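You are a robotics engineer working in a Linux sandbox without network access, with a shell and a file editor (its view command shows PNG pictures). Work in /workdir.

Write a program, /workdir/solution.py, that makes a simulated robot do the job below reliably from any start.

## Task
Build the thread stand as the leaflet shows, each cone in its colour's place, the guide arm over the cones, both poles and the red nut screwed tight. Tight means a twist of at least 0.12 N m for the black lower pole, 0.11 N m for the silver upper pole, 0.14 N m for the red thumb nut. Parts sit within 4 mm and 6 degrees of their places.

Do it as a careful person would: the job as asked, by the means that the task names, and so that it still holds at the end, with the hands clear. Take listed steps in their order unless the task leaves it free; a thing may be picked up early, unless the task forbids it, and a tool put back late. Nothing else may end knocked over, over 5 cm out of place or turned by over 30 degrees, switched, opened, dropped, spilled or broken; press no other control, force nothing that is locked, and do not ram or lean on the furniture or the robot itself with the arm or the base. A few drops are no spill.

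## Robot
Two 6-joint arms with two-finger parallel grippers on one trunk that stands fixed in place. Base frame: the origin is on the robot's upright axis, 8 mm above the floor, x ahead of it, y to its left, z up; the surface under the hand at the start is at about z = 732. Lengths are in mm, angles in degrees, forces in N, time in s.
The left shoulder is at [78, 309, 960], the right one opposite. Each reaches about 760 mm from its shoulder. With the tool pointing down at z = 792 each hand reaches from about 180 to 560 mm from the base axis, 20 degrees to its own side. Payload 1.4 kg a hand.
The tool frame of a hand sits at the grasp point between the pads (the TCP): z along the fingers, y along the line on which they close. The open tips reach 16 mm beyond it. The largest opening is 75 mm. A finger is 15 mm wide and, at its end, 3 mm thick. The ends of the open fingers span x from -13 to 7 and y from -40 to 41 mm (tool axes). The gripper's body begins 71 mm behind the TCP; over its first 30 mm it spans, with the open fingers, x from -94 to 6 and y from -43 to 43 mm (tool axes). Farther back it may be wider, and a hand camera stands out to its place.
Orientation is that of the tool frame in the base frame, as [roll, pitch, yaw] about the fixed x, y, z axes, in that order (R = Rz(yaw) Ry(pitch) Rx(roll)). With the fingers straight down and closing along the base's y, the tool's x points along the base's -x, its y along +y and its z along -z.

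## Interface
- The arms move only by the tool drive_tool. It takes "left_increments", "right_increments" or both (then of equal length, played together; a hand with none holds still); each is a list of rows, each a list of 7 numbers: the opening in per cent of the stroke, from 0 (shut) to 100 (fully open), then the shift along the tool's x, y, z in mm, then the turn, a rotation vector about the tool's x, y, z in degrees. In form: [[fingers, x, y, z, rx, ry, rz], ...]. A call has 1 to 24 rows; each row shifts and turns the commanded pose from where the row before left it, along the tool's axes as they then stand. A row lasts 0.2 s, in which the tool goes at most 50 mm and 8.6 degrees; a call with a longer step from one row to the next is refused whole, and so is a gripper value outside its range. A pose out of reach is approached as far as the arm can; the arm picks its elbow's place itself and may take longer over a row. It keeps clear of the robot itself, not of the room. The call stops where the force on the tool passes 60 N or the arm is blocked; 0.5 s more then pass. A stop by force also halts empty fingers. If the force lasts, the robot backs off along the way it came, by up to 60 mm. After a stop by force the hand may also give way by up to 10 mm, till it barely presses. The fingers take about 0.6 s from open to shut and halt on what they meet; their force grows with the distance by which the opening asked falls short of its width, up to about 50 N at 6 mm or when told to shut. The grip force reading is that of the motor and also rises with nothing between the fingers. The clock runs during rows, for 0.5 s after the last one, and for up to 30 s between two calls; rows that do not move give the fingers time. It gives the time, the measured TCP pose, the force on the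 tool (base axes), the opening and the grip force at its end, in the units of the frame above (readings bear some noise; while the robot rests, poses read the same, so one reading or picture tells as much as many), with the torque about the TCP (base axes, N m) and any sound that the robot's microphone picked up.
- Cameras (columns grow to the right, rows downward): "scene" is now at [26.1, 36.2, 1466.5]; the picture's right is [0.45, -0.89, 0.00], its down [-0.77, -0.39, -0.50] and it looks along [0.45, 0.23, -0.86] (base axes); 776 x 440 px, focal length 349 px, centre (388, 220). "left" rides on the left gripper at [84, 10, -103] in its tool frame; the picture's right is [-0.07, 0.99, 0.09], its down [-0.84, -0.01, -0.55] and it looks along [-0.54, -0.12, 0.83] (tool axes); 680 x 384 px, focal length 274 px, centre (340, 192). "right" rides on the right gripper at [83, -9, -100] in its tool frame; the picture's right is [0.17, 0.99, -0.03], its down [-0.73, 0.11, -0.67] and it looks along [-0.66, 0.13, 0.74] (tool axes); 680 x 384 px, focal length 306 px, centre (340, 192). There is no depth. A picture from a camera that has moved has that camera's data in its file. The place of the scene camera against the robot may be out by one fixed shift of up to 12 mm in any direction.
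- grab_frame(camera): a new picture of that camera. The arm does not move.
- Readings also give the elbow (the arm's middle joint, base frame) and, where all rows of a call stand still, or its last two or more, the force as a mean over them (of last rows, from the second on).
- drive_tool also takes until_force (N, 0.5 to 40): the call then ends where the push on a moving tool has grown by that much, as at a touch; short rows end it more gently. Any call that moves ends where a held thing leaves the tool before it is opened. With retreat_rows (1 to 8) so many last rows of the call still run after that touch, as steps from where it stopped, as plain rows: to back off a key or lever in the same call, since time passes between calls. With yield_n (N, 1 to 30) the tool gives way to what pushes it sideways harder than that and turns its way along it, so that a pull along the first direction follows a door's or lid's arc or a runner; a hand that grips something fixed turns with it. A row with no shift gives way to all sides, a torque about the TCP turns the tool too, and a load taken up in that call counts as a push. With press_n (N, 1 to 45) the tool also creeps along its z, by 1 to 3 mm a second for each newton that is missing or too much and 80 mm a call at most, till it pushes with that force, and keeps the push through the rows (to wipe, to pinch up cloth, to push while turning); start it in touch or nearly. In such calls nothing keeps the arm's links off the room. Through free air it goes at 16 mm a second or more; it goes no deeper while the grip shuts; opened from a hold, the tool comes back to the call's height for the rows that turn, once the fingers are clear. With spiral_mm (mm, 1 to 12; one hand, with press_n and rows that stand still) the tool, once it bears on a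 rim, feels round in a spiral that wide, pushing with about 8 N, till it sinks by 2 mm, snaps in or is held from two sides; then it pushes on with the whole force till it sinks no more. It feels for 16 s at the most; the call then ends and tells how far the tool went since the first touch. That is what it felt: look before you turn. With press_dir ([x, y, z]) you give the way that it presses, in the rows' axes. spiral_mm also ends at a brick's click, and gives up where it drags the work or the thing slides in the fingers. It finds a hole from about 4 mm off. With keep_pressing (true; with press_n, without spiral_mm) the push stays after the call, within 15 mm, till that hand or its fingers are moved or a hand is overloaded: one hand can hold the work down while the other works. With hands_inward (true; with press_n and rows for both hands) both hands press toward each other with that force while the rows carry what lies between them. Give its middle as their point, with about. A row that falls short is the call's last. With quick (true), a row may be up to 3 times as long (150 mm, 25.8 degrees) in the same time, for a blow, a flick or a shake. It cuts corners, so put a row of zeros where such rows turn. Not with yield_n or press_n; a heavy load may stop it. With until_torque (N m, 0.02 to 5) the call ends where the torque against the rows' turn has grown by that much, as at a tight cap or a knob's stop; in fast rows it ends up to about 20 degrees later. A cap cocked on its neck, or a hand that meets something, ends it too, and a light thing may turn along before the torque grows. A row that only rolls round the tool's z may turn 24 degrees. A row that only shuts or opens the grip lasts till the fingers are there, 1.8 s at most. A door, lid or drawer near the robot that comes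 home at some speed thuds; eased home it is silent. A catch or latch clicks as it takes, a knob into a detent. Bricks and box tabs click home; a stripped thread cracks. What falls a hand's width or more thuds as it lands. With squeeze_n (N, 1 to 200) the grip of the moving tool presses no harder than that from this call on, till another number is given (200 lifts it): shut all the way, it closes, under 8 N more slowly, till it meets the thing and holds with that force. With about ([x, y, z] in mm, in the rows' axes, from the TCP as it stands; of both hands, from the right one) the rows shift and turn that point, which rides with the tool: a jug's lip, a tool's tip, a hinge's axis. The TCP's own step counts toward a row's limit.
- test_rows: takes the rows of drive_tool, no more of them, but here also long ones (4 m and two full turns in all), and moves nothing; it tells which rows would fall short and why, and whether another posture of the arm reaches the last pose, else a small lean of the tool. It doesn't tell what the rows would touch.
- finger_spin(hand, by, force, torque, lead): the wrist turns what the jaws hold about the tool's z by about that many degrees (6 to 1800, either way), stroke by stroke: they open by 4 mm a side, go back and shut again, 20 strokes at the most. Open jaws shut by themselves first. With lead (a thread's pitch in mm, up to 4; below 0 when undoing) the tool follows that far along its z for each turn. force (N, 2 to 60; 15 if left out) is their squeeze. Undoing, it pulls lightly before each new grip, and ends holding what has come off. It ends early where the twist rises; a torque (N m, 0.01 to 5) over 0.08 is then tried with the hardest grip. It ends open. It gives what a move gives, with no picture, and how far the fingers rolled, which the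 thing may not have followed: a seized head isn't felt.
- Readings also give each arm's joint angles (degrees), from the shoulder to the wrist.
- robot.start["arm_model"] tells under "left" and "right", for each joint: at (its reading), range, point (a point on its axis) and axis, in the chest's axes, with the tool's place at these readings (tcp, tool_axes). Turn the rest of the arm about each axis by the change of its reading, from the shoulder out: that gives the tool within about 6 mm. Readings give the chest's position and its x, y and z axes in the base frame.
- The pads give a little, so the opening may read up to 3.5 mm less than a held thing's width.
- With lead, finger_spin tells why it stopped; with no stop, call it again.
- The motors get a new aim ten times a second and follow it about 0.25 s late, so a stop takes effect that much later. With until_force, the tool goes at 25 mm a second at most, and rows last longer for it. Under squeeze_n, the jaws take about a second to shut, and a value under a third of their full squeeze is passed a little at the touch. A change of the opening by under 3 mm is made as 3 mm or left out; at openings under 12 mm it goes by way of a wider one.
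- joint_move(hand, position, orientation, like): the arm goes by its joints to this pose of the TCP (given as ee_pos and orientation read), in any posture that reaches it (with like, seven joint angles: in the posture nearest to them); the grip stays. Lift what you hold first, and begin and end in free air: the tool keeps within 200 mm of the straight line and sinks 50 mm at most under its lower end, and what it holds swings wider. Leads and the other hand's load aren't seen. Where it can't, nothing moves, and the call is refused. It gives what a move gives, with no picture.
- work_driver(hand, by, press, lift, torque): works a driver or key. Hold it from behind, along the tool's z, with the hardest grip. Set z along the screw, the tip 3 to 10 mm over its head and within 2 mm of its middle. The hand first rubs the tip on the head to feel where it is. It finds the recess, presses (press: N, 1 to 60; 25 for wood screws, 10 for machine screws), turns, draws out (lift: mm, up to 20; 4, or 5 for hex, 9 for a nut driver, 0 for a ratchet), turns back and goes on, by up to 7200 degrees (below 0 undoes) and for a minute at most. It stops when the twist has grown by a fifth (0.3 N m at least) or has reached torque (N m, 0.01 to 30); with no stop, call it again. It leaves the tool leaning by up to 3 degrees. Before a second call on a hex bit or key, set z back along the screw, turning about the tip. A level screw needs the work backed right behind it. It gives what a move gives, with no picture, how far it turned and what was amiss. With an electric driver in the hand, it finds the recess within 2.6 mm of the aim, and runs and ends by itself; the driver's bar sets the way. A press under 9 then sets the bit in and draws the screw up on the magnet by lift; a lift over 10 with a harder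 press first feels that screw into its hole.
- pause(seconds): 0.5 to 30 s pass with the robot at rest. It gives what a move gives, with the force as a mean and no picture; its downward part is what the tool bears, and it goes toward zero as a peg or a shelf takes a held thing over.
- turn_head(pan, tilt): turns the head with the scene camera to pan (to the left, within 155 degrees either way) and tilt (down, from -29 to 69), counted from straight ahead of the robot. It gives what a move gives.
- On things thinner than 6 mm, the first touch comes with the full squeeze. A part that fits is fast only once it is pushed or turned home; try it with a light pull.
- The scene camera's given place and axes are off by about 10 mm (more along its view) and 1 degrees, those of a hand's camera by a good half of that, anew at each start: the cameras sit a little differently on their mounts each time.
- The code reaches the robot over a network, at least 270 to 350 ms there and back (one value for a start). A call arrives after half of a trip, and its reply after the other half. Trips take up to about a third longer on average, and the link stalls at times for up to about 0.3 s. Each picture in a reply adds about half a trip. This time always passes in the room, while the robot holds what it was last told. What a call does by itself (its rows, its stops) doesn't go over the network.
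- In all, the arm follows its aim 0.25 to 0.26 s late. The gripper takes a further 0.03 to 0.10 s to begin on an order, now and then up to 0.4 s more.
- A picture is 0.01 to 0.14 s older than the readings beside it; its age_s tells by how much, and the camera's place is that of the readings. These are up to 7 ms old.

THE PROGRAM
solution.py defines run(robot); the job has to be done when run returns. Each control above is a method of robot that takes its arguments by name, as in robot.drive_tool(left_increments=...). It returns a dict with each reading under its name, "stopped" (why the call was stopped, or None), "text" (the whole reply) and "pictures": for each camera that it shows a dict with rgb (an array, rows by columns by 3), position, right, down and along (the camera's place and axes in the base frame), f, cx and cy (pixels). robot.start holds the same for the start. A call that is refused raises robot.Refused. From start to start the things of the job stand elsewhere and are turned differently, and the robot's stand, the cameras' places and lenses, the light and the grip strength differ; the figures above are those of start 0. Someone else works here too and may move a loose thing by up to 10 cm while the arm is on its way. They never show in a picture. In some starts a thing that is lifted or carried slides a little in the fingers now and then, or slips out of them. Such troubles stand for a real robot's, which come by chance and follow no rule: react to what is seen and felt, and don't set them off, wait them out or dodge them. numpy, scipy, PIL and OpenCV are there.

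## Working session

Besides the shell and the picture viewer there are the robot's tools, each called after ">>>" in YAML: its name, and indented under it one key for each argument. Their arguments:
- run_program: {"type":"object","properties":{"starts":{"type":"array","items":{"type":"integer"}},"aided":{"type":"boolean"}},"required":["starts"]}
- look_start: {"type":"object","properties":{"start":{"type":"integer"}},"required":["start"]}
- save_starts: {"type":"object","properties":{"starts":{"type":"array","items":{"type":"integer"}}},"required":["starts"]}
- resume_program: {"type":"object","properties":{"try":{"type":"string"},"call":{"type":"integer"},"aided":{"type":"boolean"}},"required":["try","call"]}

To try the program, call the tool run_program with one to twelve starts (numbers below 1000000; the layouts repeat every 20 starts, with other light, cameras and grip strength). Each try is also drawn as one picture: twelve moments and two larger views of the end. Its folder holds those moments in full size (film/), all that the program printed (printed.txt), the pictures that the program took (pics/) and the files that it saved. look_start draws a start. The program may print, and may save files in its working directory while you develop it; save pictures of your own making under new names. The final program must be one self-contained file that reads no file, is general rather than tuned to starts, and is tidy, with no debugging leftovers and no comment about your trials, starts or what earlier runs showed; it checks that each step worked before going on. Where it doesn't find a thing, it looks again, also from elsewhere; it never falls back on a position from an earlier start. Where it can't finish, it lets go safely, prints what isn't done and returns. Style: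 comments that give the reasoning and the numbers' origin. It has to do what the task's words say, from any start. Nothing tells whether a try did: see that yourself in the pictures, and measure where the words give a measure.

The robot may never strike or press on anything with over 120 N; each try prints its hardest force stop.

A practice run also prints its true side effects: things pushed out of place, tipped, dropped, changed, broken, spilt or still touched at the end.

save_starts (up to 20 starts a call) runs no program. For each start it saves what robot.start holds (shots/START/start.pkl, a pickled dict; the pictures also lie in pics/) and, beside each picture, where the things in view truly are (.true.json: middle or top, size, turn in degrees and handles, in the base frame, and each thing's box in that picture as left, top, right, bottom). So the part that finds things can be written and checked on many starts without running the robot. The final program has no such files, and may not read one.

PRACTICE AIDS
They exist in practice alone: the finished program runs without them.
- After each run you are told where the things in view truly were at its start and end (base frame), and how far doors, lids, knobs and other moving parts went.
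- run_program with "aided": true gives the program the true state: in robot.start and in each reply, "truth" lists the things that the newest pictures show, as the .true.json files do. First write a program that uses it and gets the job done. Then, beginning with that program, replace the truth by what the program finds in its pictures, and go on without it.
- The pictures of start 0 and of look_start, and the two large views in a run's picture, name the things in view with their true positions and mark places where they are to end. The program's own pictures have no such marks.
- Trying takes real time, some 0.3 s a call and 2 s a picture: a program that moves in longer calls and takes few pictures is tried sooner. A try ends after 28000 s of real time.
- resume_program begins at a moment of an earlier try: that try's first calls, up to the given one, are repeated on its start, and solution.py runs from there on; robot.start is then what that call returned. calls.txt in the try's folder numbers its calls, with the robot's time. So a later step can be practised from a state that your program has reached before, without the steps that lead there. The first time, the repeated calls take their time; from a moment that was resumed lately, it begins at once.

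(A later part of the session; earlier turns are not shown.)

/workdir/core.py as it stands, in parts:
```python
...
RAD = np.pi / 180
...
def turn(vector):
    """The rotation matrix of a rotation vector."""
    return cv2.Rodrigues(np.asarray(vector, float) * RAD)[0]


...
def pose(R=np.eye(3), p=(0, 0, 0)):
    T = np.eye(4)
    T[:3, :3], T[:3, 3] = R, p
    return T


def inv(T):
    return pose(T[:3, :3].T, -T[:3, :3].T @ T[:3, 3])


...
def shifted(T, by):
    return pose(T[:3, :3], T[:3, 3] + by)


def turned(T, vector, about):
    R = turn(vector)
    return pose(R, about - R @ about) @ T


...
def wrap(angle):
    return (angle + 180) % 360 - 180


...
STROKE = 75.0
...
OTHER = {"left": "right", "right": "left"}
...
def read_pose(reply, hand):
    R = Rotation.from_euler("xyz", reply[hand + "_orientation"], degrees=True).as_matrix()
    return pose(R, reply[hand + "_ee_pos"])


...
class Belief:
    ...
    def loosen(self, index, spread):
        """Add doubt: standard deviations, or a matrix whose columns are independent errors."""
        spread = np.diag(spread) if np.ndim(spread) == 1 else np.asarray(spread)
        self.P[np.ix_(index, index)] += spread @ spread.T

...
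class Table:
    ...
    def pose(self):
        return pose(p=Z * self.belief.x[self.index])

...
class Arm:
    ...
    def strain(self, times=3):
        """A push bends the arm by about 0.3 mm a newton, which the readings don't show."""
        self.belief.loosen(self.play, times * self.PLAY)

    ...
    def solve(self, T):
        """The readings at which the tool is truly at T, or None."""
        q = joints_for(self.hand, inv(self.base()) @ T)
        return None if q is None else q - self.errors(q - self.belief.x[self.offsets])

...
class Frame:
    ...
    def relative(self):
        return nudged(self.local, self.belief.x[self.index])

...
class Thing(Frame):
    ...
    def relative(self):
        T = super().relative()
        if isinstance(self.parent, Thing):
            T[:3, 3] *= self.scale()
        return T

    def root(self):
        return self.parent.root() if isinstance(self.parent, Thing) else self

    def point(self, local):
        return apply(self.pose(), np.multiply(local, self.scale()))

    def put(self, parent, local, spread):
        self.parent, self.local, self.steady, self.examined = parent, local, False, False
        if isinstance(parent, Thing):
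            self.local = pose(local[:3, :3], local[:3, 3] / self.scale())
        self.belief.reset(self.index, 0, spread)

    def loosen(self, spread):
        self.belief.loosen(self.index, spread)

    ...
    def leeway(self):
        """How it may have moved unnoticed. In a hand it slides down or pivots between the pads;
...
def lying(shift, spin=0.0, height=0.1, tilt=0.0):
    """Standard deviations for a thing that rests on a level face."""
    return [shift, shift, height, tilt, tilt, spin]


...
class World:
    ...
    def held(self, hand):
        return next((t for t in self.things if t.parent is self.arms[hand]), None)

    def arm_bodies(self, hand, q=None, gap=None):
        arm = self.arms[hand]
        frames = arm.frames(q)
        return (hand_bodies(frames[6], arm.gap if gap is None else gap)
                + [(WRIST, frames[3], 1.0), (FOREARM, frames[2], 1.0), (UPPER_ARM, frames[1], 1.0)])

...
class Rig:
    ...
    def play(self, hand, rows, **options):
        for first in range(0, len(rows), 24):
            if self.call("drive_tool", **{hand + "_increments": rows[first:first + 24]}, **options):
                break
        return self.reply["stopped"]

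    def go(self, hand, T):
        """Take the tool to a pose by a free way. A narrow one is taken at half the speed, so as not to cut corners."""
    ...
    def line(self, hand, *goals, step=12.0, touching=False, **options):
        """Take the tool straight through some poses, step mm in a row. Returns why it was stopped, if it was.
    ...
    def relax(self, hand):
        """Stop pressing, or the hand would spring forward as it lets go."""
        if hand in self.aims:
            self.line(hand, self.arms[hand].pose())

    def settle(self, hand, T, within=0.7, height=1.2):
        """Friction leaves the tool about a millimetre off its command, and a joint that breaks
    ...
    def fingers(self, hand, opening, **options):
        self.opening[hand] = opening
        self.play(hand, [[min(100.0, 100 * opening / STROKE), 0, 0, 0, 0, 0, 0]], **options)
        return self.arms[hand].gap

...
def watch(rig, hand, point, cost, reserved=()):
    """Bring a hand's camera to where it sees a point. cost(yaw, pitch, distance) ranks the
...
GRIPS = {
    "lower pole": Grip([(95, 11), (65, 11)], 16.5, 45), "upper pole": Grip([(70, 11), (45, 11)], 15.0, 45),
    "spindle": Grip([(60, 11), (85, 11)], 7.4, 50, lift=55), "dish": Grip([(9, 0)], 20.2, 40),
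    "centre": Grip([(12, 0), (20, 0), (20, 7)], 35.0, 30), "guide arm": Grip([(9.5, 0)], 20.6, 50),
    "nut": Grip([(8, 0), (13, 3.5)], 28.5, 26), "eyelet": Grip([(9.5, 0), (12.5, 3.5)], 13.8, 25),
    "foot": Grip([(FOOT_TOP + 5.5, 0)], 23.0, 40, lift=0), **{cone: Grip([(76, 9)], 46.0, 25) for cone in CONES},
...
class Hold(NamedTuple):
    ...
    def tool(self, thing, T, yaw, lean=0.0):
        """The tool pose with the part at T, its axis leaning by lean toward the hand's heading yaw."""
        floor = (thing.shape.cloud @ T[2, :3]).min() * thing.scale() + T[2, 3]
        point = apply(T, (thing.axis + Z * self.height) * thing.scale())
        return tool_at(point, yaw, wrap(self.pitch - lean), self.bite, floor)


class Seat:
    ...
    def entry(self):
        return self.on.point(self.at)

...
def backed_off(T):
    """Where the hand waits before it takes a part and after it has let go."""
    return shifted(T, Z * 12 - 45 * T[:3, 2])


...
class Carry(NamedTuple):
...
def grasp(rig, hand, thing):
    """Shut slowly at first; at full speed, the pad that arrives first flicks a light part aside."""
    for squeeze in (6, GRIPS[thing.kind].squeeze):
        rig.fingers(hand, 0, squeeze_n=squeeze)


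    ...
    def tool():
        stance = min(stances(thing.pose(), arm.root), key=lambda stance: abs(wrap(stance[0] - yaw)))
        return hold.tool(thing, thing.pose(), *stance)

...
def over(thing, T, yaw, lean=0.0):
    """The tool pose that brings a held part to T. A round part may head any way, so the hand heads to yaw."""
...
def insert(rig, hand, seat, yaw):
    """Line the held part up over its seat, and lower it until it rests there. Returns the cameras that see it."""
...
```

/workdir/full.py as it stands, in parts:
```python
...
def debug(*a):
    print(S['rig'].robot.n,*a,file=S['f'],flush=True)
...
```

```bash
cd /workdir; cat src/c_kin.py
```

```text
# ----------------------------------------------------------------------------
# The arms. Link lengths and joint ranges are those of robot.start["arm_model"];
# the angles are base, shoulder, elbow, wrist pitch, wrist yaw and roll.
# ----------------------------------------------------------------------------
HANDS = ("left", "right")
OTHER = {"left": "right", "right": "left"}
ROOTS = {"left": np.array([60.0, 300.0, 960.0]), "right": np.array([60.0, -300.0, 960.0])}
LINKS = np.array([(0, 0, 0), (20, 0, 0), (0, 0, 264), (-60, 0, 245), (0, 0, 74), (0, 0, 0)], float)
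AXES = np.array([Z, Y, Y, Y, -X, Z])
TO_TCP = np.array([44.0, 0.0, 166.3])
# Some degrees inside the stops; the elbow is straight at 14 degrees and must stay bent.
JOINT_LOW = np.array([-110, -60, 24, -85, -75, -114.0])
JOINT_HIGH = np.array([110, 114, 168, 85, 75, 114.0])
# Rough masses (kg) and their places in each link; how much they bend the joints is estimated.
MASSES = [(0, (0, 0, 0)), (1.0, (0, 0, 132)), (0.8, (-30, 0, 122)), (0.45, (0, 0, 37)), (0.4, (0, 0, 0)),
          (0.7, (4, 0, 81))]
POINTING_DOWN = np.diag([-1.0, 1.0, -1.0])


def link_frames(hand, q):
    """The frames of the six links, then of the tool."""
    R, p, frames = np.eye(3), ROOTS[hand], np.tile(np.eye(4), (7, 1, 1))
    for i in range(6):
        p = p + R @ LINKS[i]
        R = R @ turn(AXES[i] * q[i])
        frames[i, :3, :3], frames[i, :3, 3] = R, p
    frames[6, :3, :3], frames[6, :3, 3] = R, p + R @ TO_TCP
    return frames


def joints_for(hand, T):
    """The joint angles for a tool pose, elbow up, or None beyond the arm's length."""
    wrist = T[:3, 3] - T[:3, :3] @ TO_TCP - ROOTS[hand]
    base = heading(wrist)
    R = turn(-Z * base) @ T[:3, :3]
    yaw, lean = np.arcsin(np.clip(R[1, 2], -1, 1)) / RAD, np.arctan2(R[0, 2], R[2, 2]) % (2 * np.pi)
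    out = np.hypot(wrist[0], wrist[1]) - LINKS[1, 0] - LINKS[4, 2] * np.sin(lean)
    up = wrist[2] - LINKS[4, 2] * np.cos(lean)
    upper, fore = LINKS[2, 2], norm(LINKS[3])
    cosine = (out * out + up * up - upper * upper - fore * fore) / (2 * upper * fore)
    if abs(cosine) > 1:
        return None
    bend = np.arccos(cosine)
    shoulder = (np.arctan2(out, up) - np.arctan2(fore * np.sin(bend), upper + fore * cosine)) / RAD
    elbow = (bend + np.arctan2(-LINKS[3, 0], LINKS[3, 2])) / RAD
    roll = heading(turn(X * yaw) @ turn(-Y * lean / RAD) @ R[:, 0])
    return np.array([base, shoulder, elbow, lean / RAD - shoulder - elbow, yaw, roll])


def joint_room(q):
    """Degrees left to the nearest joint limit."""
    return -99.0 if q is None else min((q - JOINT_LOW).min(), (JOINT_HIGH - q).min())


def joint_axes(frames):
    return np.einsum("ijk,ik->ij", frames[:6, :3, :3], AXES)


def gravity_torques(frames):
    """N m on each joint from the links beyond it."""
    weights = np.array([m * 9.81e-3 for m, _ in MASSES])
    places = np.array([apply(T, at) for T, (_, at) in zip(frames, MASSES)])
    beyond = np.triu(np.ones((6, 6))) * weights
    lever = beyond @ places - beyond.sum(1)[:, None] * frames[:6, :3, 3]
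    axes = joint_axes(frames)
    return lever[:, 0] * axes[:, 1] - lever[:, 1] * axes[:, 0]


def tool_turn(yaw, pitch):
    """Fingers closing level and leaning by pitch from straight down, toward the heading yaw."""
    return turn(Z * yaw) @ turn(-Y * pitch) @ POINTING_DOWN


def yaw_of(T):
    return heading(T[:3, 1]) - 90


def turn_twists(axes, points):
    """Columns (v, w): a point p moves by v + w x p for a degree about each axis."""
    return np.hstack([np.cross(points, axes), axes]).T * RAD


def free_twists(R, point):
    """The same for a mm along and a degree about each of the axes R at a point."""
    return np.hstack([np.vstack([R, np.zeros((3, 3))]), turn_twists(R.T, np.tile(point, (3, 1)))])


def nudged(T, step):
    return pose(turn(step[3:]) @ T[:3, :3], T[:3, 3] + step[:3])


def camera_pose(picture):
    u, _, v = np.linalg.svd(np.array([picture["right"], picture["down"], picture["along"]]).T)
    return pose(u @ v, picture["position"])


def read_pose(reply, hand):
    R = Rotation.from_euler("xyz", reply[hand + "_orientation"], degrees=True).as_matrix()
    return pose(R, reply[hand + "_ee_pos"])


# ----------------------------------------------------------------------------
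# What is known. One Kalman filter holds the errors of both arms and of the three
# cameras, the table's height, the kit's size and the pose of every thing, so each
# picture improves all of them. Frames give their pose and how it moves with the state.
# ----------------------------------------------------------------------------
class Belief:
    SIZE = 270

    def __init__(self):
        self.x, self.P = np.zeros(self.SIZE), np.zeros((self.SIZE, self.SIZE))
        self.free = list(range(self.SIZE))

    def add(self, mean, spread):
        index = np.array([self.free.pop(0) for _ in spread])
        self.reset(index, mean, spread)
        return index

    def reset(self, index, mean, spread):
        self.x[index], self.P[index, :], self.P[:, index] = mean, 0, 0
        self.loosen(index, spread)

    def loosen(self, index, spread):
        """Add doubt: standard deviations, or a matrix whose columns are independent errors."""
        spread = np.diag(spread) if np.ndim(spread) == 1 else np.asarray(spread)
        self.P[np.ix_(index, index)] += spread @ spread.T

    def twists(self, *blocks):
        V = np.zeros((6, self.SIZE))
        for index, columns in blocks:
            V[:, index] = columns
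        return V


class Table:
    def __init__(self, belief):
        self.belief = belief
        self.index = belief.add([738.0], [8.0])     # "about 732", and the stand differs by a centimetre

    def pose(self):
        return pose(p=Z * self.belief.x[self.index])

    def twists(self):
        return self.belief.twists((self.index, np.eye(6)[:, 2:3]))


class Head:
    def __init__(self, belief):
        self.belief, self.read = belief, np.eye(4)
        self.index = belief.add(0, [5.0] * 3)       # the task's fixed shift of up to 12 mm

    def pose(self):
        return shifted(self.read, self.belief.x[self.index])

    def twists(self):
        return self.belief.twists((self.index, np.eye(6)[:, :3]))


class Arm:
    """True tool pose = mounting error, then the joints as read + offsets + sag + play."""
    PLAY = np.array([0.12, 0.04, 0.06, 0.08, 0.10, 0.12])      # degrees that the model leaves unexplained

    def __init__(self, belief, hand, reply):
        self.belief, self.hand, self.root = belief, hand, ROOTS[hand]
        self.mounting = belief.add(0, [10, 10, 8, 0.7, 0.9, 0.7])
        self.offsets = belief.add(0, [0.5, 0.8, 1.0, 3.0, 3.0, 2.0])
        self.sag = belief.add([0, 0.045, 0.03, 0.4, 1.4, 0], [0, 0.03, 0.05, 0.25, 0.5, 0])      # degrees per N m
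        self.play = belief.add(0, self.PLAY)
        self.q = joints_for(hand, read_pose(reply, hand))
        self.gap = reply[hand + "_finger_gap"]

    def moved_to(self, read):
        """Take a new reading. A joint that has turned may rest elsewhere in its play."""
        q = joints_for(self.hand, read)
        if q is not None:
            keep = np.exp(-np.maximum(np.abs(q - self.q) - 0.05, 0) / 4)
            b = self.belief
            b.x[self.play] *= keep
            b.P[self.play, :] *= keep[:, None]
            b.P[:, self.play] *= keep
            b.loosen(self.play, self.PLAY * np.sqrt(1 - keep ** 2))
            self.q = q

    def strain(self, times=3):
        """A push bends the arm by about 0.3 mm a newton, which the readings don't show."""
        self.belief.loosen(self.play, times * self.PLAY)

    def base(self):
        step = self.belief.x[self.mounting]
        return shifted(turned(np.eye(4), step[3:], self.root), step[:3])

    def errors(self, q):
        x = self.belief.x
        return x[self.offsets] + x[self.play] + x[self.sag] * gravity_torques(link_frames(self.hand, q))

    def frames(self, q=None):
        q = self.q if q is None else q
        return self.base() @ link_frames(self.hand, q + self.errors(q))

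    def pose(self, q=None):
        return self.frames(q)[6]

    def solve(self, T):
        """The readings at which the tool is truly at T, or None."""
        q = joints_for(self.hand, inv(self.base()) @ T)
        return None if q is None else q - self.errors(q - self.belief.x[self.offsets])

    def twists(self):
        frames = self.frames()
        joints = turn_twists(joint_axes(frames), frames[:6, :3, 3])
        return self.belief.twists((self.mounting, free_twists(np.eye(3), frames[0, :3, 3])), (self.offsets, joints),
                                  (self.play, joints), (self.sag, joints * gravity_torques(frames)))


class Frame:
    """A frame that rides on another at an uncertain place."""

    def __init__(self, parent, local, spread):
        self.belief, self.parent, self.local = parent.belief, parent, local
        self.index = self.belief.add(0, spread)

    def relative(self):
        return nudged(self.local, self.belief.x[self.index])

    def pose(self):
        return self.parent.pose() @ self.relative()

    def twists(self):
        V, T = self.parent.twists(), self.parent.pose()
        V[:, self.index] = free_twists(T[:3, :3], (T @ self.relative())[:3, 3])
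        return V


class Still:
    """A camera as it stood at one moment, taken as certain."""

    def __init__(self, camera):
        self.place, self.none = camera.pose(), camera.belief.twists()

    def pose(self):
        return self.place

    def twists(self):
        return self.none


class Thing(Frame):
    """A part of the kit: on the table, on another part or in a hand."""

    def __init__(self, kind, size, parent, local, spread):
        super().__init__(parent, local, spread)
        self.kind, self.shape, self.size = kind, SHAPES[kind], size
        self.axis = np.array([*{"guide arm": GUIDE_HUB, "foot": FOOT_STUD}.get(kind, (0, 0)), 0.0])     # where it mates
        self.shown = 0.0        # share of its edges that the last picture should have shown
        self.match = None       # share of those that it did show; None if out of sight
        self.support = 0.0      # the same with its faint edges counted in
        self.steady = False     # a hand's camera has seen it since it last moved
        self.examined = False   # and the face that it rests on has been checked
        self.built = False
        self.tight = False

    def scale(self):
        return self.belief.x[self.size][0]

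    def relative(self):
        T = super().relative()
        if isinstance(self.parent, Thing):
            T[:3, 3] *= self.scale()
        return T

    def root(self):
        return self.parent.root() if isinstance(self.parent, Thing) else self

    def point(self, local):
        return apply(self.pose(), np.multiply(local, self.scale()))

    def put(self, parent, local, spread):
        self.parent, self.local, self.steady, self.examined = parent, local, False, False
        if isinstance(parent, Thing):
            self.local = pose(local[:3, :3], local[:3, 3] / self.scale())
        self.belief.reset(self.index, 0, spread)

    def loosen(self, spread):
        self.belief.loosen(self.index, spread)

    def doubt(self, pivot, shift, tilt):
        """Independent errors of the pose, as columns: shifts, and turns about a pivot in the parent's frame."""
        errors = np.diag(np.r_[shift, tilt].astype(float))
        errors[:3, 3:] = np.cross(np.diag(tilt) * RAD, self.relative()[:3, 3] - pivot).T
        return errors

    def leeway(self):
        """How it may have moved unnoticed. In a hand it slides down or pivots between the pads;
        on a pin or in a hole it rocks, and the guide arm swings."""
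        if isinstance(self.parent, Arm):
            slide = np.r_[3 * self.parent.pose()[2, :3], 0, 0, 0]
            return np.c_[self.doubt(Z * 8, (1.2, 0.2, 1.2), (0.5, 4, 0.5)), slide]
        if isinstance(self.parent, Thing):
            pivot = apply(self.relative(), self.axis)
            return self.doubt(pivot, (0.5, 0.5, 1.5), (1.5, 1.5, 5 * (self.kind == "guide arm")))
        return np.diag(lying(3, 4 * (self.spread()[5] > 0)))

    def spread(self):
        return np.sqrt(np.maximum(self.belief.P[self.index, self.index], 0))


class Finger:
    """Rides on the tool; its outline in a picture shows where the camera sits on the hand."""
    size, kind = None, "finger"

    def __init__(self, arm, side):
        self.arm, self.side, self.shape, self.twists = arm, side, FINGERS[side], arm.twists

    def pose(self):
        return self.arm.pose() @ pose(p=Y * self.side * self.arm.gap / 2)

    def scale(self):
        return 1.0


def lying(shift, spin=0.0, height=0.1, tilt=0.0):
    """Standard deviations for a thing that rests on a level face."""
    return [shift, shift, height, tilt, tilt, spin]
```

```bash
cd /workdir; cat x.sh ex.py ckl.py rec.py; cat st.py | head -40; cat src/g_look.py | sed -n '1,110p'
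```

```text
#!/bin/bash
# x.sh: experiment on stdin -> solution.py importing core
cd /workdir; cat src/[a-y]_*.py > core.py; { echo "import sys; sys.path.insert(0,'/workdir')
from dv import *
from rec import *
import core"; cat; } > solution.py; python3 -c "import ast;ast.parse(open('solution.py').read());import core"
from dv import *
from rec import *
import core
def true(rig,cam,*names):
    T=rig.robot.grab_frame(camera=cam).get('truth') or []
    return [(t['centre'],t['yaw'],t['tilt']) for n in names for t in T if n in t['name']]
def trace(rig,h,tag,thing,seat):
    r=rig.reply;extra=[l for l in r['text'].split('\n') if not l.startswith(('left','right','chest','head','t:')) and l.strip()]
    print(' ',rig.robot.n,tag,thing.point(GRIPS[thing.kind].axis)-seat.entry(),'m %.2f'%(thing.match or 0),'F',r[h+'_force'],r[h+'_finger_gap'],' | '.join(extra)[:200])
core.trace=trace
_look=Rig.look
def look(self,c):
    v=_look(self,c);show(self,v);return v
Rig.look=look
def inst(rig,t,seat):
    w=rig.world;foot=w.one('foot')
    spin=wrap(heading(foot.pose()[:3,0])-heading(t.pose()[:3,0])) if t.kind=='guide arm' else None
    t0=time.time();c=plan_carry(w,t,seat.bottom(),seat.depth+16,spin);print(t.kind,c and np.array([c.cost,c.height,c.pitch,c.take_yaw,c.put_yaw]),c and c.hand,'%.1f'%(time.time()-t0))
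    if c is None: return
    take(rig,t,c);insert(rig,c.hand,seat,c.put_yaw);let_go(rig,c.hand,foot);t.built=True;withdraw(rig,c.hand);rig.look(c.hand)
    print('  placed',t.match,t.relative()[:3,3]/t.scale(),tilt_of(t.pose()));save(rig,t.kind[:3]+str(rig.robot.n))
import sys; sys.path.insert(0,'/workdir')
from dv import *
def cks(d): return sorted(glob.glob(f'/workdir/runs/{d}/d/ck_*.pkl'),key=lambda f:int(f.split('_')[-1][:-4]))
def ck(d,i):
    n,rig,res=pickle.load(open(cks(d)[i],'rb'))
    for t in rig.world.things: t.shape=SHAPES[t.kind]
    rig.world.__dict__.setdefault('missed',{})
    return rig,rig.world,res
"""practice harness: records calls, saves pictures/overlays, checkpoints"""
import os,pickle,time,cv2,numpy as np
class Rec:
    def __init__(s,robot,n0=0,verbose=False):
        s.robot=robot;s.start=robot.start;s.Refused=robot.Refused;s.n=n0;s.verbose=verbose;os.makedirs('d',exist_ok=True);s.log=open('d/log.pkl','wb');s.dump('start',{},robot.start)
    def dump(s,name,kw,r):
        r=dict(r);P={}
        for c,p in r.get('pictures',{}).items():
            P[c]=dict(p);P[c]['rgb']=f'd/{s.n:04d}_{c}.png';cv2.imwrite(P[c]['rgb'],p['rgb'][...,::-1])
        r['pictures']=P;pickle.dump((s.n,name,kw,r),s.log);s.log.flush()
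    def __getattr__(s,name):
        def f(**kw):
            r=getattr(s.robot,name)(**kw);s.n+=1;s.dump(name,kw,r);return r
        return f
def save(rig,name):
    robot=rig.robot;rig.robot=None;pickle.dump((robot.n,rig),open(f'd/ck_{name}.pkl','wb'));rig.robot=robot;print('checkpoint',name,robot.n)
def load(robot,path):
    n,rig=pickle.load(open(path,'rb'));rig.robot=Rec(robot,n);return rig
def say(rig,h,tag=''):
    r=rig.reply;extra=[l for l in r['text'].split('\n') if not l.startswith(('left','right','chest','head','t:')) and l.strip()]
    print(rig.robot.n,tag,'p',rig.arms[h].pose()[:3,3]-[0,0,rig.world.table_z()],'F',r[h+'_force'],r[h+'_ft_torque'],'gap',r[h+'_finger_gap'],r[h+'_finger_force'],r['stopped'] or '',' | '.join(extra)[:300])
def show(rig,v,tag=''):
    import dv;cv2.imwrite(f'd/o{rig.robot.n:04d}{tag}.png',dv.overlay(rig.world,v))
import re,glob,sys,numpy as np
np.set_printoptions(precision=1,suppress=True)
R={}
for f in sum([glob.glob(f'runs/{a}*/d/out.txt') for a in sys.argv[1:]],[]):
    at=[]
    for l in open(f):
        m=re.search(r'(hover|lower|stir|rest) ?\d* \[([^\]]*)\]',l)
        if m:
            v=np.array(m[2].split(),float)
            if m[1]=='hover': at.append({})
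            at[-1].setdefault(m[1],v)
        if '== done' in l and at:
            k=l.split('fit_part')[-1].split('t=')[0].split()[-1] if 'fit_part' in l else 'x'
            for i,a in enumerate(at): R.setdefault(k,[]).append((a,i==len(at)-1))
            at=[]
for k,A in R.items():
    A=[x for x in A if 'lower' in x[0]]
    clean=[a for a,ok in A if a['lower'][2]<-3.8]
    print(k,len(A),'clean',len(clean),'drift',np.mean([a['lower']-a['hover'] for a in clean],0) if clean else '',np.std([a['lower']-a['hover'] for a in clean],0) if clean else '')
    if k not in ('cone','x'): print('   blocked:',*[f"{a['hover'][:2]}>{a['lower']}{'+' if ok else '-'}" for a,ok in A if a['lower'][2]>=-3.8][:16])


# ----------------------------------------------------------------------------
# Looking around.
# ----------------------------------------------------------------------------
def watch(rig, hand, point, cost, reserved=()):
    """Bring a hand's camera to where it sees a point. cost(yaw, pitch, distance) ranks the
    viewpoints. Returns whether one could be reached."""
    world, arm = rig.world, rig.arms[hand]
    room, blockers = Room(world, hand, reserved=reserved), world.blockers([OTHER[hand]])
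    options = itertools.product(heading(point - arm.root) + np.arange(-90, 91, 15), range(-30, 61, 15),
                                (170, 210, 260, 320, 390, 470))
    routes = 0
    for option in sorted(options, key=lambda option: cost(*option)):
        T = rig.viewpoint(hand, point, *option)
        q, eye = arm.solve(T), (T @ world.cameras[hand].relative())[:3, 3]
        if joint_room(q) > 4 and q[2] > 42 and world.visible(point[None], eye, blockers)[0] and room.around(q) > 28:
            try:
                rig.go(hand, T)
                return True
            except NoWay:
                routes += 1
                if routes == 3:
                    break
    return False


def near(yaw, pitch, distance):
    """A cost for watch: how far a viewpoint is from this one."""
    return lambda y, p, d: abs(wrap(y - yaw)) + abs(p - pitch) + abs(d - distance) / 4


def nearest_hand(point):
    return min(HANDS, key=lambda hand: norm(point - ROOTS[hand]))


def face(rig, hand, thing, side, distance=230):
    """Bring a camera close to a thing, so many degrees aside of the arm's direction."""
    P = thing.point(thing.shape.cloud)
    top = level(P.mean(0)) + Z * (P[:, 2].max() + 3)
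    return watch(rig, hand, top, near(heading(top - ROOTS[hand]) + side, 15, distance))


def look_at(rig, hand, thing, side, distance=230):
    """Whether a thing shows in a close picture."""
    return face(rig, hand, thing, side, distance) and thing in rig.look(hand).found


def confirm(rig, hand, thing):
    """Look at a thing from other sides until it shows."""
    return any(thing in rig.world.things and look_at(rig, hand, thing, side) for side in (35, -35, 0))


def overlook(rig, pan=15):
    """A picture from the head, with all that it shows taken in."""
    if norm(np.subtract(rig.reply["head pan, tilt"], (pan, 57))) > 2:
        rig.call("turn_head", pan=pan, tilt=57)
    view = rig.picture("scene")
    if rig.world.unseen_height:
        find_table(rig.world, view)
    view.found = keep_up(rig.world, view)
    find_missing(rig.world, view)
    if pan == 15:
        note_changes(rig.world, view)
    return view


def examine(rig, thing):
    """From afar, a fallen part can't be told from a standing one, nor always from clutter.
    Take close pictures from three sides, and keep the pose that suits them best, if any does."""
    world, shots = rig.world, []
    hand = nearest_hand(thing.pose()[:3, 3])
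    rig.park(OTHER[hand])
    for side in (35, -35, 0):
        if face(rig, hand, thing, side, 210):
            view = rig.picture(hand)
            world.track(view)
            view.camera = Still(view.camera)
            shots.append((view, [blocker for blocker in world.blockers() if blocker[3] is not thing]))
    support, T, leaning = likeliest_pose(world, shots, thing.kind, thing.pose()) if shots else (0, None, False)
    debug("examined", thing.kind, "%.2f" % support, thing.pose()[:3, 3], shots and (T[:3, 3], round(tilt_of(T))), leaning)
    if support < (0.48 if thing.kind in STEEL else 0.6):       # steel mirrors the table, which dims its edges
        world.dismiss(thing)
    else:
        thing.put(world.table, inv(world.table.pose()) @ T, 0.25 * np.array(freedom(thing.kind, T, 5, leaning)))
        thing.steady = thing.examined = True


def loose_parts(world):
    return [t for t in world.things if t.parent is world.table and t.kind not in ("foot", "rack", "leaflet")]


def search_views(rig, kind):
    """Pictures of the whole table: from the head, then from the hands, first where the thing was missed."""
    world = rig.world
    for pan in (15, 40, -15, 15):
        for hand in HANDS:
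            rig.park(hand)
        yield overlook(rig, pan)
    places = [world.missed[kind][1][:2, 3]] if kind in world.missed else []
    for place in places + [(x, y) for y in (550, 300, 50, -50, -250) for x in (350, 580)]:
        point = np.array([*place, world.table_z() + 110])
        hand = nearest_hand(point)
        rig.park(OTHER[hand])
        if watch(rig, hand, point, near(heading(point - ROOTS[hand]), -15, 260)):
            yield rig.look(hand)


def look_for(rig, kind, count):
    """Search until so many things of a kind are known for sure, standing or fallen. Returns whether they are."""
```

```bash
cd /workdir; cat > stirx.py <<'E'
import sys; sys.path.insert(0,'/workdir')
from dv import *
import core, full
from full import debug
def experiment(rig, hand, seat, yaw, N=36, variants=(0,1,2)):
    world, arm, thing = rig.world, rig.arms[hand], rig.world.held(hand)
    def aim(sunk, aside=0.0): return shifted(over(thing, seat.pose(thing, sunk), yaw), aside)
    def sunk(): return (seat.entry() - thing.point(thing.axis))[2]
    def at(): return (turn(-Z*yaw)@(thing.point(thing.axis)-seat.entry())).round(1)
    def lower(to, aside, step): rig.line(hand, aim(to, aside), step=step, touching=True, until_force=22)
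    def stir(to, aside, sweep=0, turns=2, r=1.3):
        T = aim(to, aside)
        rig.line(hand, *[shifted(turned(T, Z * -4 * np.sin(a * RAD), seat.entry()), turn(Z * a) @ X * r - ahead*sweep*np.sin(a*RAD/2/turns)) for a in range(0, 360*turns, 60)], T, step=4, touching=True)
    def look(): return [t for camera in cameras for t in rig.look(camera).found]
    def across(y, p, d): return abs(abs(wrap(y - yaw)) - 90) / 2 + abs(p - 25) / 2 + d / 4
    def piv(): a=thing.relative()[:3,2]; return np.arctan2(a[0],-a[2])/RAD
    rig.go(hand, aim(-18))
    way = [body for T in (aim(seat.free), aim(seat.free / 2), backed_off(aim(seat.free))) for body in world.arm_bodies(hand, arm.solve(T), STROKE)]
    cameras, ahead = [hand], turn(Z * yaw) @ X
    if watch(rig, OTHER[hand], seat.entry() + Z * 2, across, way): cameras.append(OTHER[hand])
    look();p0=piv();hold=rig.holds[hand]
    for i in range(N):
        v=variants[i%len(variants)];aside=1.5*turn(Z*137.5*(i//len(variants)))@ahead-0.5*ahead;pa=piv()
        rig.line(hand, aim(-5, aside), step=5, until_force=22);rig.look(hand);rig.settle(hand, aim(-3, aside), 0.6)
        log=[at()]
        to=(6.5,5,5)[v] if seat.free>3 else (4.7,4,4)[v]
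        lower(to,aside,2);log.append(at())
        if sunk()<3.3:
            if v==0: stir(to,aside)
            if v==1: stir(to,aside,to*0.9+1.5,4,1.3)
            if v==2: stir(to,aside,to*0.9+1.5,4,2.3)
            log.append(at())
        ok='no'
        if sunk()>3:
            for k in range(3):
                lower(seat.free+3.5,-ahead,3);log+=['L',at()]
                if sunk()<seat.free-1: stir(min(seat.free+3.5,sunk()+9),0*ahead,(0,4,4)[v]);log+=['S',at()]
                rig.relax(hand);look();log+=['R',at(),'%.0f'%(piv()-pa)]
                if sunk()>seat.free-min(2.5,0.4*seat.free): ok='YES';break
                if sunk()<2: break
        else: rig.relax(hand)
        if ok=='YES' and abs(piv()-p0)>5:
            T=seat.pose(thing,seat.free);rig.fingers(hand,GRIPS[thing.kind].gap)
            thing.put(seat.on.root(),inv(seat.on.root().pose())@T,lying(0.4,0,1,1))
            rig.line(hand,hold.tool(thing,T,yaw));rig.look(hand);rig.settle(hand,hold.tool(thing,thing.pose(),yaw));grasp(rig,hand,thing)
            thing.put(arm,inv(arm.pose())@thing.pose(),np.zeros(6));thing.loosen(thing.leeway()*0.5);thing.loosen([0,0.7,0,0.5,0,0.5]);log.append('regrip')
        rig.line(hand, shifted(arm.pose(), Z * (max(sunk(), 0) + 9)), step=5);look()
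        debug('V',v,ok,*log,'piv %.0f %.0f'%(piv()-pa,piv()-p0))
        if abs(piv()-p0)>20: break
    raise full.Enough
E
./x.sh <<'E'
import full,stirx
core.insert=stirx.experiment
def run(robot): full.go(robot,'/workdir/runs/019_start134/d/ck_267.pkl')
E
ls runs/019_start134; cat dv.py | head -20
```

```text
calls.txt
d
film
film.png
pics
printed.txt
solution.py
import os; os.environ['OMP_NUM_THREADS']='1'; os.environ['OPENBLAS_NUM_THREADS']='1'
from core import *
import pickle,glob,time,sys
np.set_printoptions(precision=2,suppress=True,linewidth=170)
NAME={'steel spindle':'spindle','black cone dish':'dish','white cone centre':'centre','teal thread cone':'teal cone','orange thread cone':'orange cone','cream thread cone':'cream cone','green guide arm':'guide arm','pink thread eyelet':'eyelet','black lower pole':'lower pole','silver upper pole':'upper pole','parts rack':'rack','thread stand foot':'foot','red thumb nut':'nut'}
def overlay(w,v,sc=2):
    im=cv2.resize(v.rgb[...,::-1].astype(np.uint8),None,fx=sc,fy=sc,interpolation=cv2.INTER_CUBIC);B=w.blockers()
    for t in w.things:
        o=w.outline(v,t,B)
        if o:
            for u in v.project(t.point(o.points)): cv2.circle(im,tuple(np.round(((u+.5)*sc-.5)*8).astype(int).tolist()),6,(0,255,255) if (t.match or 0)>=.55 else (0,0,255),-1,cv2.LINE_AA,3)
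    return im
def compare(w,T):
    E=[];miss=[]
    for t in T:
        c=[x.point(x.shape.middle)-t['centre'] for x in w.all(NAME[t['name']])]
        e=min(c,key=norm) if c else None
        if e is None or norm(e)>45: miss.append(NAME[t['name']])
        else: E.append(e)
    return np.array(E),miss
```

>>> resume_program:
  try: "019_start134"
  call: 267
  aided: true

```text
start 134: the program ran to its end; ended at 1343 s after 602 calls; force stops 0; side effects: stand spindle0 is still touched; picture: runs/020_start134/film.png
truly, at the start (base frame, mm): steel spindle middle [463.0, -120.0, 802.0], turned 57.0 degrees; black cone dish middle [400.0, 579.0, 749.0], turned -41.0 degrees; white cone centre middle [359.0, 279.0, 755.0], turned -6.0 degrees; teal thread cone middle [523.0, 342.0, 794.0], turned 151.0 degrees; steel spindle middle [462.0, -169.0, 802.0], turned -26.0 degrees; black cone dish middle [543.0, 527.0, 749.0], turned -122.0 degrees; white cone centre middle [419.0, 303.0, 755.0], turned 40.0 degrees; cream thread cone middle [655.0, 365.0, 794.0], turned -108.0 degrees; steel spindle middle [460.0, -218.0, 802.0], turned 67.0 degrees; black cone dish middle [644.0, 472.0, 749.0], turned 171.0 degrees; white cone centre middle [667.0, 655.0, 755.0], turned 145.0 degrees; orange thread cone middle [371.0, 421.0, 794.0], turned -132.0 degrees; green guide arm middle [387.0, 95.0, 750.0], turned -78.0 degrees; pink thread eyelet middle [388.0, -48.0, 747.0], turned 61.0 degrees; pink thread eyelet middle [584.0, -29.0, 747.0], turned -73.0 degrees; pink thread eyelet middle [608.0, -309.0, 747.0], turned 32.0 degrees
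truly, at the end (base frame, mm): steel spindle middle [163.0, 559.0, 1019.0], turned 159.0 degrees; black cone dish middle [400.0, 579.0, 749.0], turned -41.0 degrees; white cone centre middle [359.0, 279.0, 755.0], turned -6.0 degrees; teal thread cone middle [523.0, 342.0, 794.0], turned 151.0 degrees; steel spindle middle [462.0, -169.0, 802.0], turned -26.0 degrees; black cone dish middle [543.0, 527.0, 749.0], turned -122.0 degrees; white cone centre middle [419.0, 303.0, 755.0], turned 40.0 degrees; cream thread cone middle [655.0, 365.0, 794.0], turned -108.0 degrees; steel spindle middle [460.0, -218.0, 802.0], turned 67.0 degrees; black cone dish middle [644.0, 472.0, 749.0], turned 171.0 degrees; white cone centre middle [667.0, 655.0, 755.0], turned 145.0 degrees; orange thread cone middle [371.0, 421.0, 794.0], turned -132.0 degrees; green guide arm middle [387.0, 95.0, 750.0], turned -78.0 degrees; pink thread eyelet middle [388.0, -48.0, 747.0], turned 61.0 degrees; pink thread eyelet middle [608.0, -309.0, 747.0], turned 32.0 degrees; black lower pole middle [646.0, 178.0, 837.0], turned -140.0 degrees
```

```bash
cd /workdir; grep " V " runs/020_start134/d/out.txt | sort -s -k3,3 | tr -s ' ' | cut -c1-230
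```

```text
296 V 0 no [ 1.3 -0.5 3.2] [7.1 0.5 0.4] [8.8 1. 0.7] piv -7 -7
353 V 0 YES [-1.7 1.4 2.6] [-0.9 1.4 -1.2] [ 2.8 1.5 -3.2] L [ 2.5 2.2 -14. ] S [ 2.6 1.7 -15.3] R [ 4.3 0.1 -15. ] 0 piv -3 -3
406 V 0 no [-1.4 -1.7 0.7] [-0.1 -1.5 -0.4] [ 3.6 -2.2 0.2] piv -6 -5
468 V 0 no [-0.1 0.9 2.4] [ 0.3 1.5 -1. ] [ 4.9 -0.4 -0.6] piv -2 -3
520 V 0 YES [-1.6 -0.6 3.3] [-2.3 1. -6. ] L [ -0.8 1.1 -16.3] R [ -0.5 0.4 -14.9] -0 regrip piv 15 2
562 V 0 no [ 0.6 -0.7 3.1] [ 1.6 -1.2 -1.1] [ 6.7 0.1 -1.1] piv -7 -8
615 V 0 no [-0.6 1. 2.8] [-0.3 1.1 -0.3] [ 1.9 2. -1.2] piv -2 -1
661 V 0 no [-2.1 -0.5 1.6] [ 1.2 -2.4 -1.2] [ 4. -2.4 0. ] piv -3 -17
715 V 0 no [ 0.9 -0. 2.3] [ 1.5 0.5 -0.7] [ 5. 2.4 -0. ] piv -3 -2
771 V 0 no [-2.3 1. 2.5] [1.1 1.2 0.1] [ 2.9 -0.5 0.7] piv -3 -2
810 V 0 no [ 0.1 -1.7 2.4] [ 3.3 -1.8 -1.1] [ 5.7 -0.8 -0.6] piv -2 -18
863 V 0 no [-0.1 2. 2.5] [ 3.5 1.8 -1.1] [ 5.7 2.3 -0.2] piv -3 -21
313 V 1 no [-0.3 -0.4 1.6] [ 2.3 0.9 -0.1] [2.3 1.6 0.6] piv -1 -8
366 V 1 no [-1.6 1.1 2.3] [-0.9 0.7 -1. ] [ 1.8 3.4 -0.7] piv -5 -8
419 V 1 no [ 0.4 -1.4 2.9] [ 2.2 -1.5 -0.7] [ 4.3 -0.1 -0.4] piv -4 -9
482 V 1 no [1. 1.1 3. ] [ 2.1 0.7 -0.9] [ 4.9 2.7 -0.3] piv -6 -8
535 V 1 no [-2.5 -0.1 2.8] [-1.2 -0.7 -2. ] [-0.4 0.2 -1.4] piv -3 -1
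571 V 1 no [-0.4 -0.9 3.5] [ 1.8 -0.6 -0.2] [ 5.2 -0.9 1.5] piv -0 -9
628 V 1 no [-0.6 1.6 2.8] [ 1.7 2. -1.2] [ 1.9 1.6 -1. ] piv -8 -9
685 V 1 YES [-1.1 -1.8 3.6] [ 0.2 -0.6 -1.5] [-1.7 1.2 -4.1] L [ -0.9 1.2 -16.6] R [ -0.8 -0.3 -15.6] -0 regrip piv 18 1
735 V 1 YES [0.9 1. 2.8] [ 0.2 -0.5 -0.8] [ 0.1 0.5 -3.6] L [ -0.1 0.4 -15.3] R [ -0.4 -0.2 -14.6] -0 piv -0 -3
786 V 1 no [-1.6 0.8 2.9] [-0.4 2.1 -0.4] [ 2.9 2.6 -0.7] piv -8 -10
827 V 1 no [-0.4 -1.8 1.2] [ 0.5 -1.7 -1.8] [-0.5 0.5 -2.8] piv -0 -18
336 V 2 YES [1.6 0.2 3.7] [ 5.1 -1.1 -0. ] [ 0.7 1.6 -5.7] L [ 0.8 -0.3 -16.1] R [ -3.4 0.4 -14.4] -4 regrip piv 8 -0
390 V 2 YES [-1.3 0.6 3.8] [-1.1 -0.1 -0.4] [-1.7 1.7 -4.8] L [ -1. -0.1 -16. ] R [ -2.2 -0.4 -15.1] -1 regrip piv 9 1
452 V 2 YES [ 1.8 -1.5 4.7] [ 0.3 -1.5 -1.3] [-0.2 0.4 -4.8] L [ 0.1 1.5 -16.2] R [ 0.4 -0.2 -15.5] -0 regrip piv 8 -1
497 V 2 no [0.4 1.4 2.7] [ 1.9 0.3 -0.9] [ 3.3 1.5 -2.3] piv -5 -13
546 V 2 no [-2.3 -0.1 3.6] [-0.4 0.2 -0.3] [2.1 0.7 0.4] piv -0 -1
599 V 2 YES [ 0.5 -1. 2.9] [ 3.1 -1.5 -1.1] [ 1.2 1. -5. ] L [ 1.6 0.8 -16.4] R [ -1.7 -0.3 -15.6] -3 regrip piv 9 0
645 V 2 no [0. 1.4 3.2] [ 2.9 1.5 -0.9] [ 3.4 3.2 -0.2] piv -5 -14
700 V 2 YES [-1.1 -1.5 3.5] [-0.1 -0.8 -1.1] [ 0.2 1.4 -5.3] L [ 0.2 1.8 -16.5] R [ 0. -0.1 -15.2] 0 piv -0 0
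760 V 2 YES [1. 0.6 2.7] [ 1.9 -1.7 -1.3] [ 1.7 1.1 -6.6] L [ 1.5 0.2 -16.3] R [ -1.9 -0.2 -14.6] -4 regrip piv 4 1
800 V 2 no [-1.8 0.4 2.5] [-0.3 1.3 -1.5] [ 0.3 1.9 -1.1] piv -5 -15
852 V 2 no [-0.8 -1.3 3.1] [ 2.7 -1.2 -0.6] [ 1.9 0.9 -3.9] L [ 1.3 0.8 -11.9] S [ 1.9 1.1 -12.5] R [ -1. -0.5 -10.8] -3 L [-1.8 0.3 -9.3] S [ -1.9 1. -12.7] R [-0.6 -0.3 -8.3] -3 L [-0.8 -0.1 -7.7] S [-0.9 0.2 -9.6] R [-0.4 -0.5 
```

```bash
cd /workdir; python3 - <<'E'
s=open('stirx.py').read()
s=s.replace("""    def look(): return""","""    def stir2(to, aside, back, turns, r):
        T = aim(to, aside)
        rig.line(hand, *[shifted(turned(T, Z * -4 * np.sin(a * RAD), seat.entry()), turn(Z * a) @ X * r - ahead*np.interp(a/360/turns,(0,.6,1),(0,back+3,back-1))) for a in range(0, 360*turns, 60)], shifted(T,-ahead*(back-2)), step=4, touching=True)
    def look(): return""")
s=s.replace("to=(6.5,5,5)[v] if seat.free>3 else (4.7,4,4)[v]","to=5 if seat.free>3 else 4")
s=s.replace("""            if v==2: stir(to,aside,to*0.9+1.5,4,2.3)
""","""            if v==2: stir(to,aside,to*0.9+1.5,4,2.3)
            if v==3: stir2(to,aside,to,5,2.5)
            if v==4: stir2(to,aside,to,5,3.5)
            if v==5:
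                rig.relax(hand);rig.line(hand,aim(-1,aside-ahead*2))
                rig.play(hand,[[0,0,0,0,0,0,0]]*3,press_n=5,spiral_mm=5,press_dir=(arm.pose()[:3,:3].T@-Z).tolist());arm.strain();rig.line(hand,arm.pose())
""")
s=s.replace("N=36, variants=(0,1,2)","N=48, variants=(3,4)").replace("if abs(piv()-p0)>20: break","if abs(piv()-p0)>24: break")
open('stirx.py','w').write(s)
E
```

```text
(no output)
```

>>> resume_program:
  try: "019_start134"
  call: 267

```text
start 134: the program ran to its end; ended at 1725 s after 823 calls; force stops 0; side effects: stand spindle0 is still touched; picture: runs/021_start134/film.png
truly, at the start (base frame, mm): steel spindle middle [463.0, -120.0, 802.0], turned 57.0 degrees; black cone dish middle [400.0, 579.0, 749.0], turned -41.0 degrees; white cone centre middle [359.0, 279.0, 755.0], turned -6.0 degrees; teal thread cone middle [523.0, 342.0, 794.0], turned 151.0 degrees; steel spindle middle [462.0, -169.0, 802.0], turned -26.0 degrees; black cone dish middle [543.0, 527.0, 749.0], turned -122.0 degrees; white cone centre middle [419.0, 303.0, 755.0], turned 40.0 degrees; cream thread cone middle [655.0, 365.0, 794.0], turned -108.0 degrees; steel spindle middle [460.0, -218.0, 802.0], turned 67.0 degrees; black cone dish middle [644.0, 472.0, 749.0], turned 171.0 degrees; white cone centre middle [667.0, 655.0, 755.0], turned 145.0 degrees; orange thread cone middle [371.0, 421.0, 794.0], turned -132.0 degrees; green guide arm middle [387.0, 95.0, 750.0], turned -78.0 degrees; pink thread eyelet middle [388.0, -48.0, 747.0], turned 61.0 degrees; pink thread eyelet middle [584.0, -29.0, 747.0], turned -73.0 degrees; pink thread eyelet middle [608.0, -309.0, 747.0], turned 32.0 degrees
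truly, at the end (base frame, mm): steel spindle middle [164.0, 561.0, 1013.0], turned 141.0 degrees; black cone dish middle [400.0, 579.0, 749.0], turned -41.0 degrees; white cone centre middle [359.0, 279.0, 755.0], turned -6.0 degrees; teal thread cone middle [523.0, 342.0, 794.0], turned 151.0 degrees; steel spindle middle [462.0, -169.0, 802.0], turned -26.0 degrees; black cone dish middle [543.0, 527.0, 749.0], turned -122.0 degrees; white cone centre middle [419.0, 303.0, 755.0], turned 40.0 degrees; cream thread cone middle [655.0, 365.0, 794.0], turned -108.0 degrees; steel spindle middle [460.0, -218.0, 802.0], turned 67.0 degrees; black cone dish middle [644.0, 472.0, 749.0], turned 171.0 degrees; white cone centre middle [667.0, 655.0, 755.0], turned 145.0 degrees; orange thread cone middle [371.0, 421.0, 794.0], turned -132.0 degrees; green guide arm middle [387.0, 95.0, 750.0], turned -78.0 degrees; pink thread eyelet middle [388.0, -48.0, 747.0], turned 61.0 degrees; pink thread eyelet middle [584.0, -29.0, 747.0], turned -73.0 degrees; pink thread eyelet middle [608.0, -309.0, 747.0], turned 32.0 degrees
```

```bash
cd /workdir; grep " V " runs/021_start134/d/out.txt | sort -s -k3,3 | tr -s ' ' | sed -e 's/\[ /[/g' -e 's/\(YES\|no\) \[[^]]*\]/\1/' | cut -c1-200
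```

```text
302 V 3 no [3. -0.4 -0. ] [4.1 -0.2 -0.5] piv -8 -8
328 V 3 no [0.9 1.8 -1.3] [0.3 2.7 -0.6] piv -6 -14
368 V 3 no [2. -0.9 0.2] [-0.6 -2. 0.4] piv -4 -3
390 V 3 no [2.9 0.7 0.1] [2.9 2.6 0.2] piv -7 -11
433 V 3 YES [-2.5 -0.5 -2. ] [-6.2 1.7 -3.8] L [-1.8 1.2 -16.6] R [-1.5 0.3 -15.5] 0 regrip piv 12 -0
467 V 3 YES [3.6 -2.7 -0.3] [-4.4 0.8 -6.3] L [-1.9 1.3 -15.7] R [-1.5 0.1 -14.7] -0 piv 2 1
500 V 3 no [-0.5 1.2 -0.6] [0.8 3.7 -0. ] piv -7 -5
542 V 3 YES [-1.2 -1.6 -2.3] [-5. 0.5 -3.8] L [-1. 1.3 -16.7] R [-0.5 0.1 -14.3] 2 regrip piv 15 -0
569 V 3 no [0.6 0.2 -0.7] [2.1 1.1 0.1] piv -1 -2
605 V 3 YES [-1. -1.1 -2.3] [-3.1 0.9 -3.5] L [-1.8 -0.7 -16.6] R [-1.4 -0.4 -15.4] 0 regrip piv 8 2
628 V 3 no [2.6 -1.3 -0.5] [0.4 -1.2 -0.2] piv -0 -7
672 V 3 no [1.6 1.8 -0.8] [1.1 2.1 -0.2] piv -0 1
700 V 3 YES [-0.7 -0. -5.5] L [0.1 -0. -17.4] R [-0.6 -0.2 -15.4] -4 piv -4 -5
741 V 3 no [4. -0.3 -1.7] [1.1 0.9 -1.8] piv -10 -8
768 V 3 no [1. 2. -0.8] [0.2 2.7 -0.2] piv -6 -13
807 V 3 YES [-1.9 -1.2 -6. ] L [0.5 1. -16.2] R [0.6 -0. -15.1] 0 regrip piv 13 0
840 V 3 no [1.5 1.3 -0.6] [-0.6 2. -0.4] piv -3 -2
867 V 3 no [-0.8 -0.8 -2.1] [-0.9 0.8 0.1] piv 2 -5
898 V 3 YES [1. -1. -0.6] [-0.9 0.1 -3.2] L [-0.4 0.2 -16.4] R [-0.2 -0.5 -15.3] -0 piv -0 -5
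930 V 3 no [1.2 2.7 -0.6] [-0.2 3.8 -0.2] piv -0 -9
973 V 3 YES [-0.1 -1. -1.2] [-3.8 0.2 -3.7] L [0.8 1.8 -16.7] R [0.9 0.3 -15.1] -0 regrip piv 11 2
1006 V 3 YES [3.7 -0.2 0.5] [-0. 1.2 -4.8] L [1.6 0.9 -15.2] R [-2.4 0.2 -13.9] -4 piv -3 4
1031 V 3 no [0.5 1.2 -1.2] [-0.8 2.4 -0.9] piv -8 -7
1061 V 3 no [0.9 -0.7 -0.2] [-0.9 -2.2 -0.3] piv 0 -16
315 V 4 no [1.6 0.1 -2.9] [1.5 -0.2 -2.5] piv 0 -8
351 V 4 YES [0.3 0.9 -1.8] [-4.6 1.6 -6.4] L [0.6 0.7 -16.4] R [-2.6 0.4 -15.5] -3 regrip piv 15 1
378 V 4 no [1.4 -2.4 0.1] [1.4 -2.7 1.4] piv -0 -3
402 V 4 no [1.7 0.3 -0.5] [-0.1 2.4 -0.2] piv -1 -12
453 V 4 YES [-1.3 0.9 -0.3] [-6.1 2.1 -3.1] L [-2.1 2.4 -15.1] R [-1.7 0.6 -14.2] -1 piv -0 -0
483 V 4 YES [1.6 -0.7 -0.8] [-5.2 0.1 -7.7] L [-0.9 0.5 -15.9] R [-0.6 -0. -15.6] 0 piv 1 2
514 V 4 no [0.7 1.3 -0.8] [1.3 4.1 -0.5] piv -10 -15
553 V 4 no [-0.1 -1.3 -0.3] [-0.1 -0.7 0.3] piv -0 -1
581 V 4 no [3.8 0.7 -0.8] [1.3 -0. -0.4] piv -4 -6
617 V 4 no [-1.3 1.1 -0.8] [0.1 1.2 -0.7] piv -9 -6
655 V 4 YES [3. -1. -0.8] [-2. 0.5 -4.8] L [0.6 0.4 -15.8] R [-2.4 -0.4 -14.9] -4 regrip piv 7 1
685 V 4 no [2.2 1.7 -1.7] [1.6 3.7 -1.2] piv -2 -1
727 V 4 YES [-0.6 -0.7 -1.2] [-4.9 1.3 -4.7] L [-0.7 1.8 -16.3] R [0.1 0.2 -15. ] -0 regrip piv 7 1
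756 V 4 no [2.5 0.3 -1.3] [0.8 1.1 -0.6] piv 2 -7
785 V 4 no [1.7 1. -0.8] [-2.2 1.4 -1.7] piv 0 -13
823 V 4 YES [1.2 -1.3 -1.6] [-3.7 -0.1 -4.1] L [-3. 1. -16.5] R [-1.5 -0.2 -15.1] -1 piv 0 1
856 V 4 no [1.8 1.2 -0.8] [2.2 1.4 0. ] piv -5 -7
883 V 4 YES [-1.5 0. -0.6] [-6.7 1.6 -6.5] L [-2.4 1.3 -17.1] R [-1.5 -0.1 -15.4] 0 piv 0 -5
915 V 4 no [1.5 -1.1 -0.9] [2.5 -1. -0.3] piv -4 -9
947 V 4 no [1.4 0.9 0.1] [-0.2 1.2 -0.4] piv -0 -9
990 V 4 no [-1.1 -0.9 -1.8] [-2. -2.4 -1.3] piv 6 7
1019 V 4 no [4.2 -0.4 0.6] [5.2 1.8 0.7] piv -3 1
1046 V 4 no [0.8 0.5 -1.8] [-1.5 2.2 -1.2] piv -10 -17
1084 V 4 YES [2. -1.9 -0.9] [-3.7 0.9 -5.4] L [0.3 1.3 -16.2] R [-0.1 0.3 -15.9] 0 regrip piv 18 1
```

```bash
cd /workdir; cat jumps.py | head -20; cat > stiry.py <<'E'
import sys; sys.path.insert(0,'/workdir')
from dv import *
import core, full
from full import debug
def experiment(rig, hand, seat, yaw):
    world, arm, thing = rig.world, rig.arms[hand], rig.world.held(hand)
    def aim(sunk, aside=0.0): return shifted(over(thing, seat.pose(thing, sunk), yaw), aside)
    def at(): return (turn(-Z*yaw)@(thing.point(thing.axis)-seat.entry())).round(1)
    rig.go(hand, aim(-30));rig.look(hand)
    R=read_pose(rig.reply,hand)[:3,:3];d=R.T@-Z
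    for name,n,still in (('1row',1,0),('4rows',4,0),('1row+still',1,5)):
      for rep in range(4):
        log=[]
        rig.play(hand,[[0,*(-d*5),0,0,0]]*2);log.append(at());Q=[arm.q]
        for k in range(5):
            rig.play(hand,[[0,*(d*2/n),0,0,0]]*n+[[0]*7]*still);log.append(at());Q.append(arm.q)
        debug('V',name,*log)
      debug('V q',*[np.round(b-a,2) for a,b in zip(Q,Q[1:])])
    log=[]
    for k in range(8): rig.play(hand,[[0]*7]*2);log.append(at())
    debug('V zero',*log);log=[]
    for k in range(8): rig.play(hand,[[0,*(d*0.3),0,0,0]]);log.append(at())
    debug('V 0.3',*log)
    raise full.Enough
E
./x.sh <<'E'
import full,stiry
core.insert=stiry.experiment
def run(robot): full.go(robot,'/workdir/runs/019_start134/d/ck_267.pkl')
E
```

```text
"""things that move while no hand is near"""
import sys;sys.path[:0]=['/workdir']
from lg import *
for d in sys.argv[1:]:
    L=readlog(d);known={}
    print('##',d,[(NAME[t['name']],t['centre'],t['tilt']) for t in L[0][3].get('truth',[]) if t['name'] in NAME and t.get('tilt',0)>5])
    for n,name,kw,r in L:
        if 'left_ee_pos' in r: H=[np.array(r[h+'_ee_pos']) for h in HANDS]
        for t in r.get('truth',[]):
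            if 'centre' not in t: continue
            c=np.array(t['centre']);K=known.setdefault(t['name'],[])
            if not K or min(norm(np.array(K)-c,axis=1))>6:
                K.append(c)
                if n>12 and len(K)>KIT.get(NAME.get(t['name']),9) and min(norm(c-h) for h in H)>75: print(n,t['name'],c,t.get('tilt'))
```

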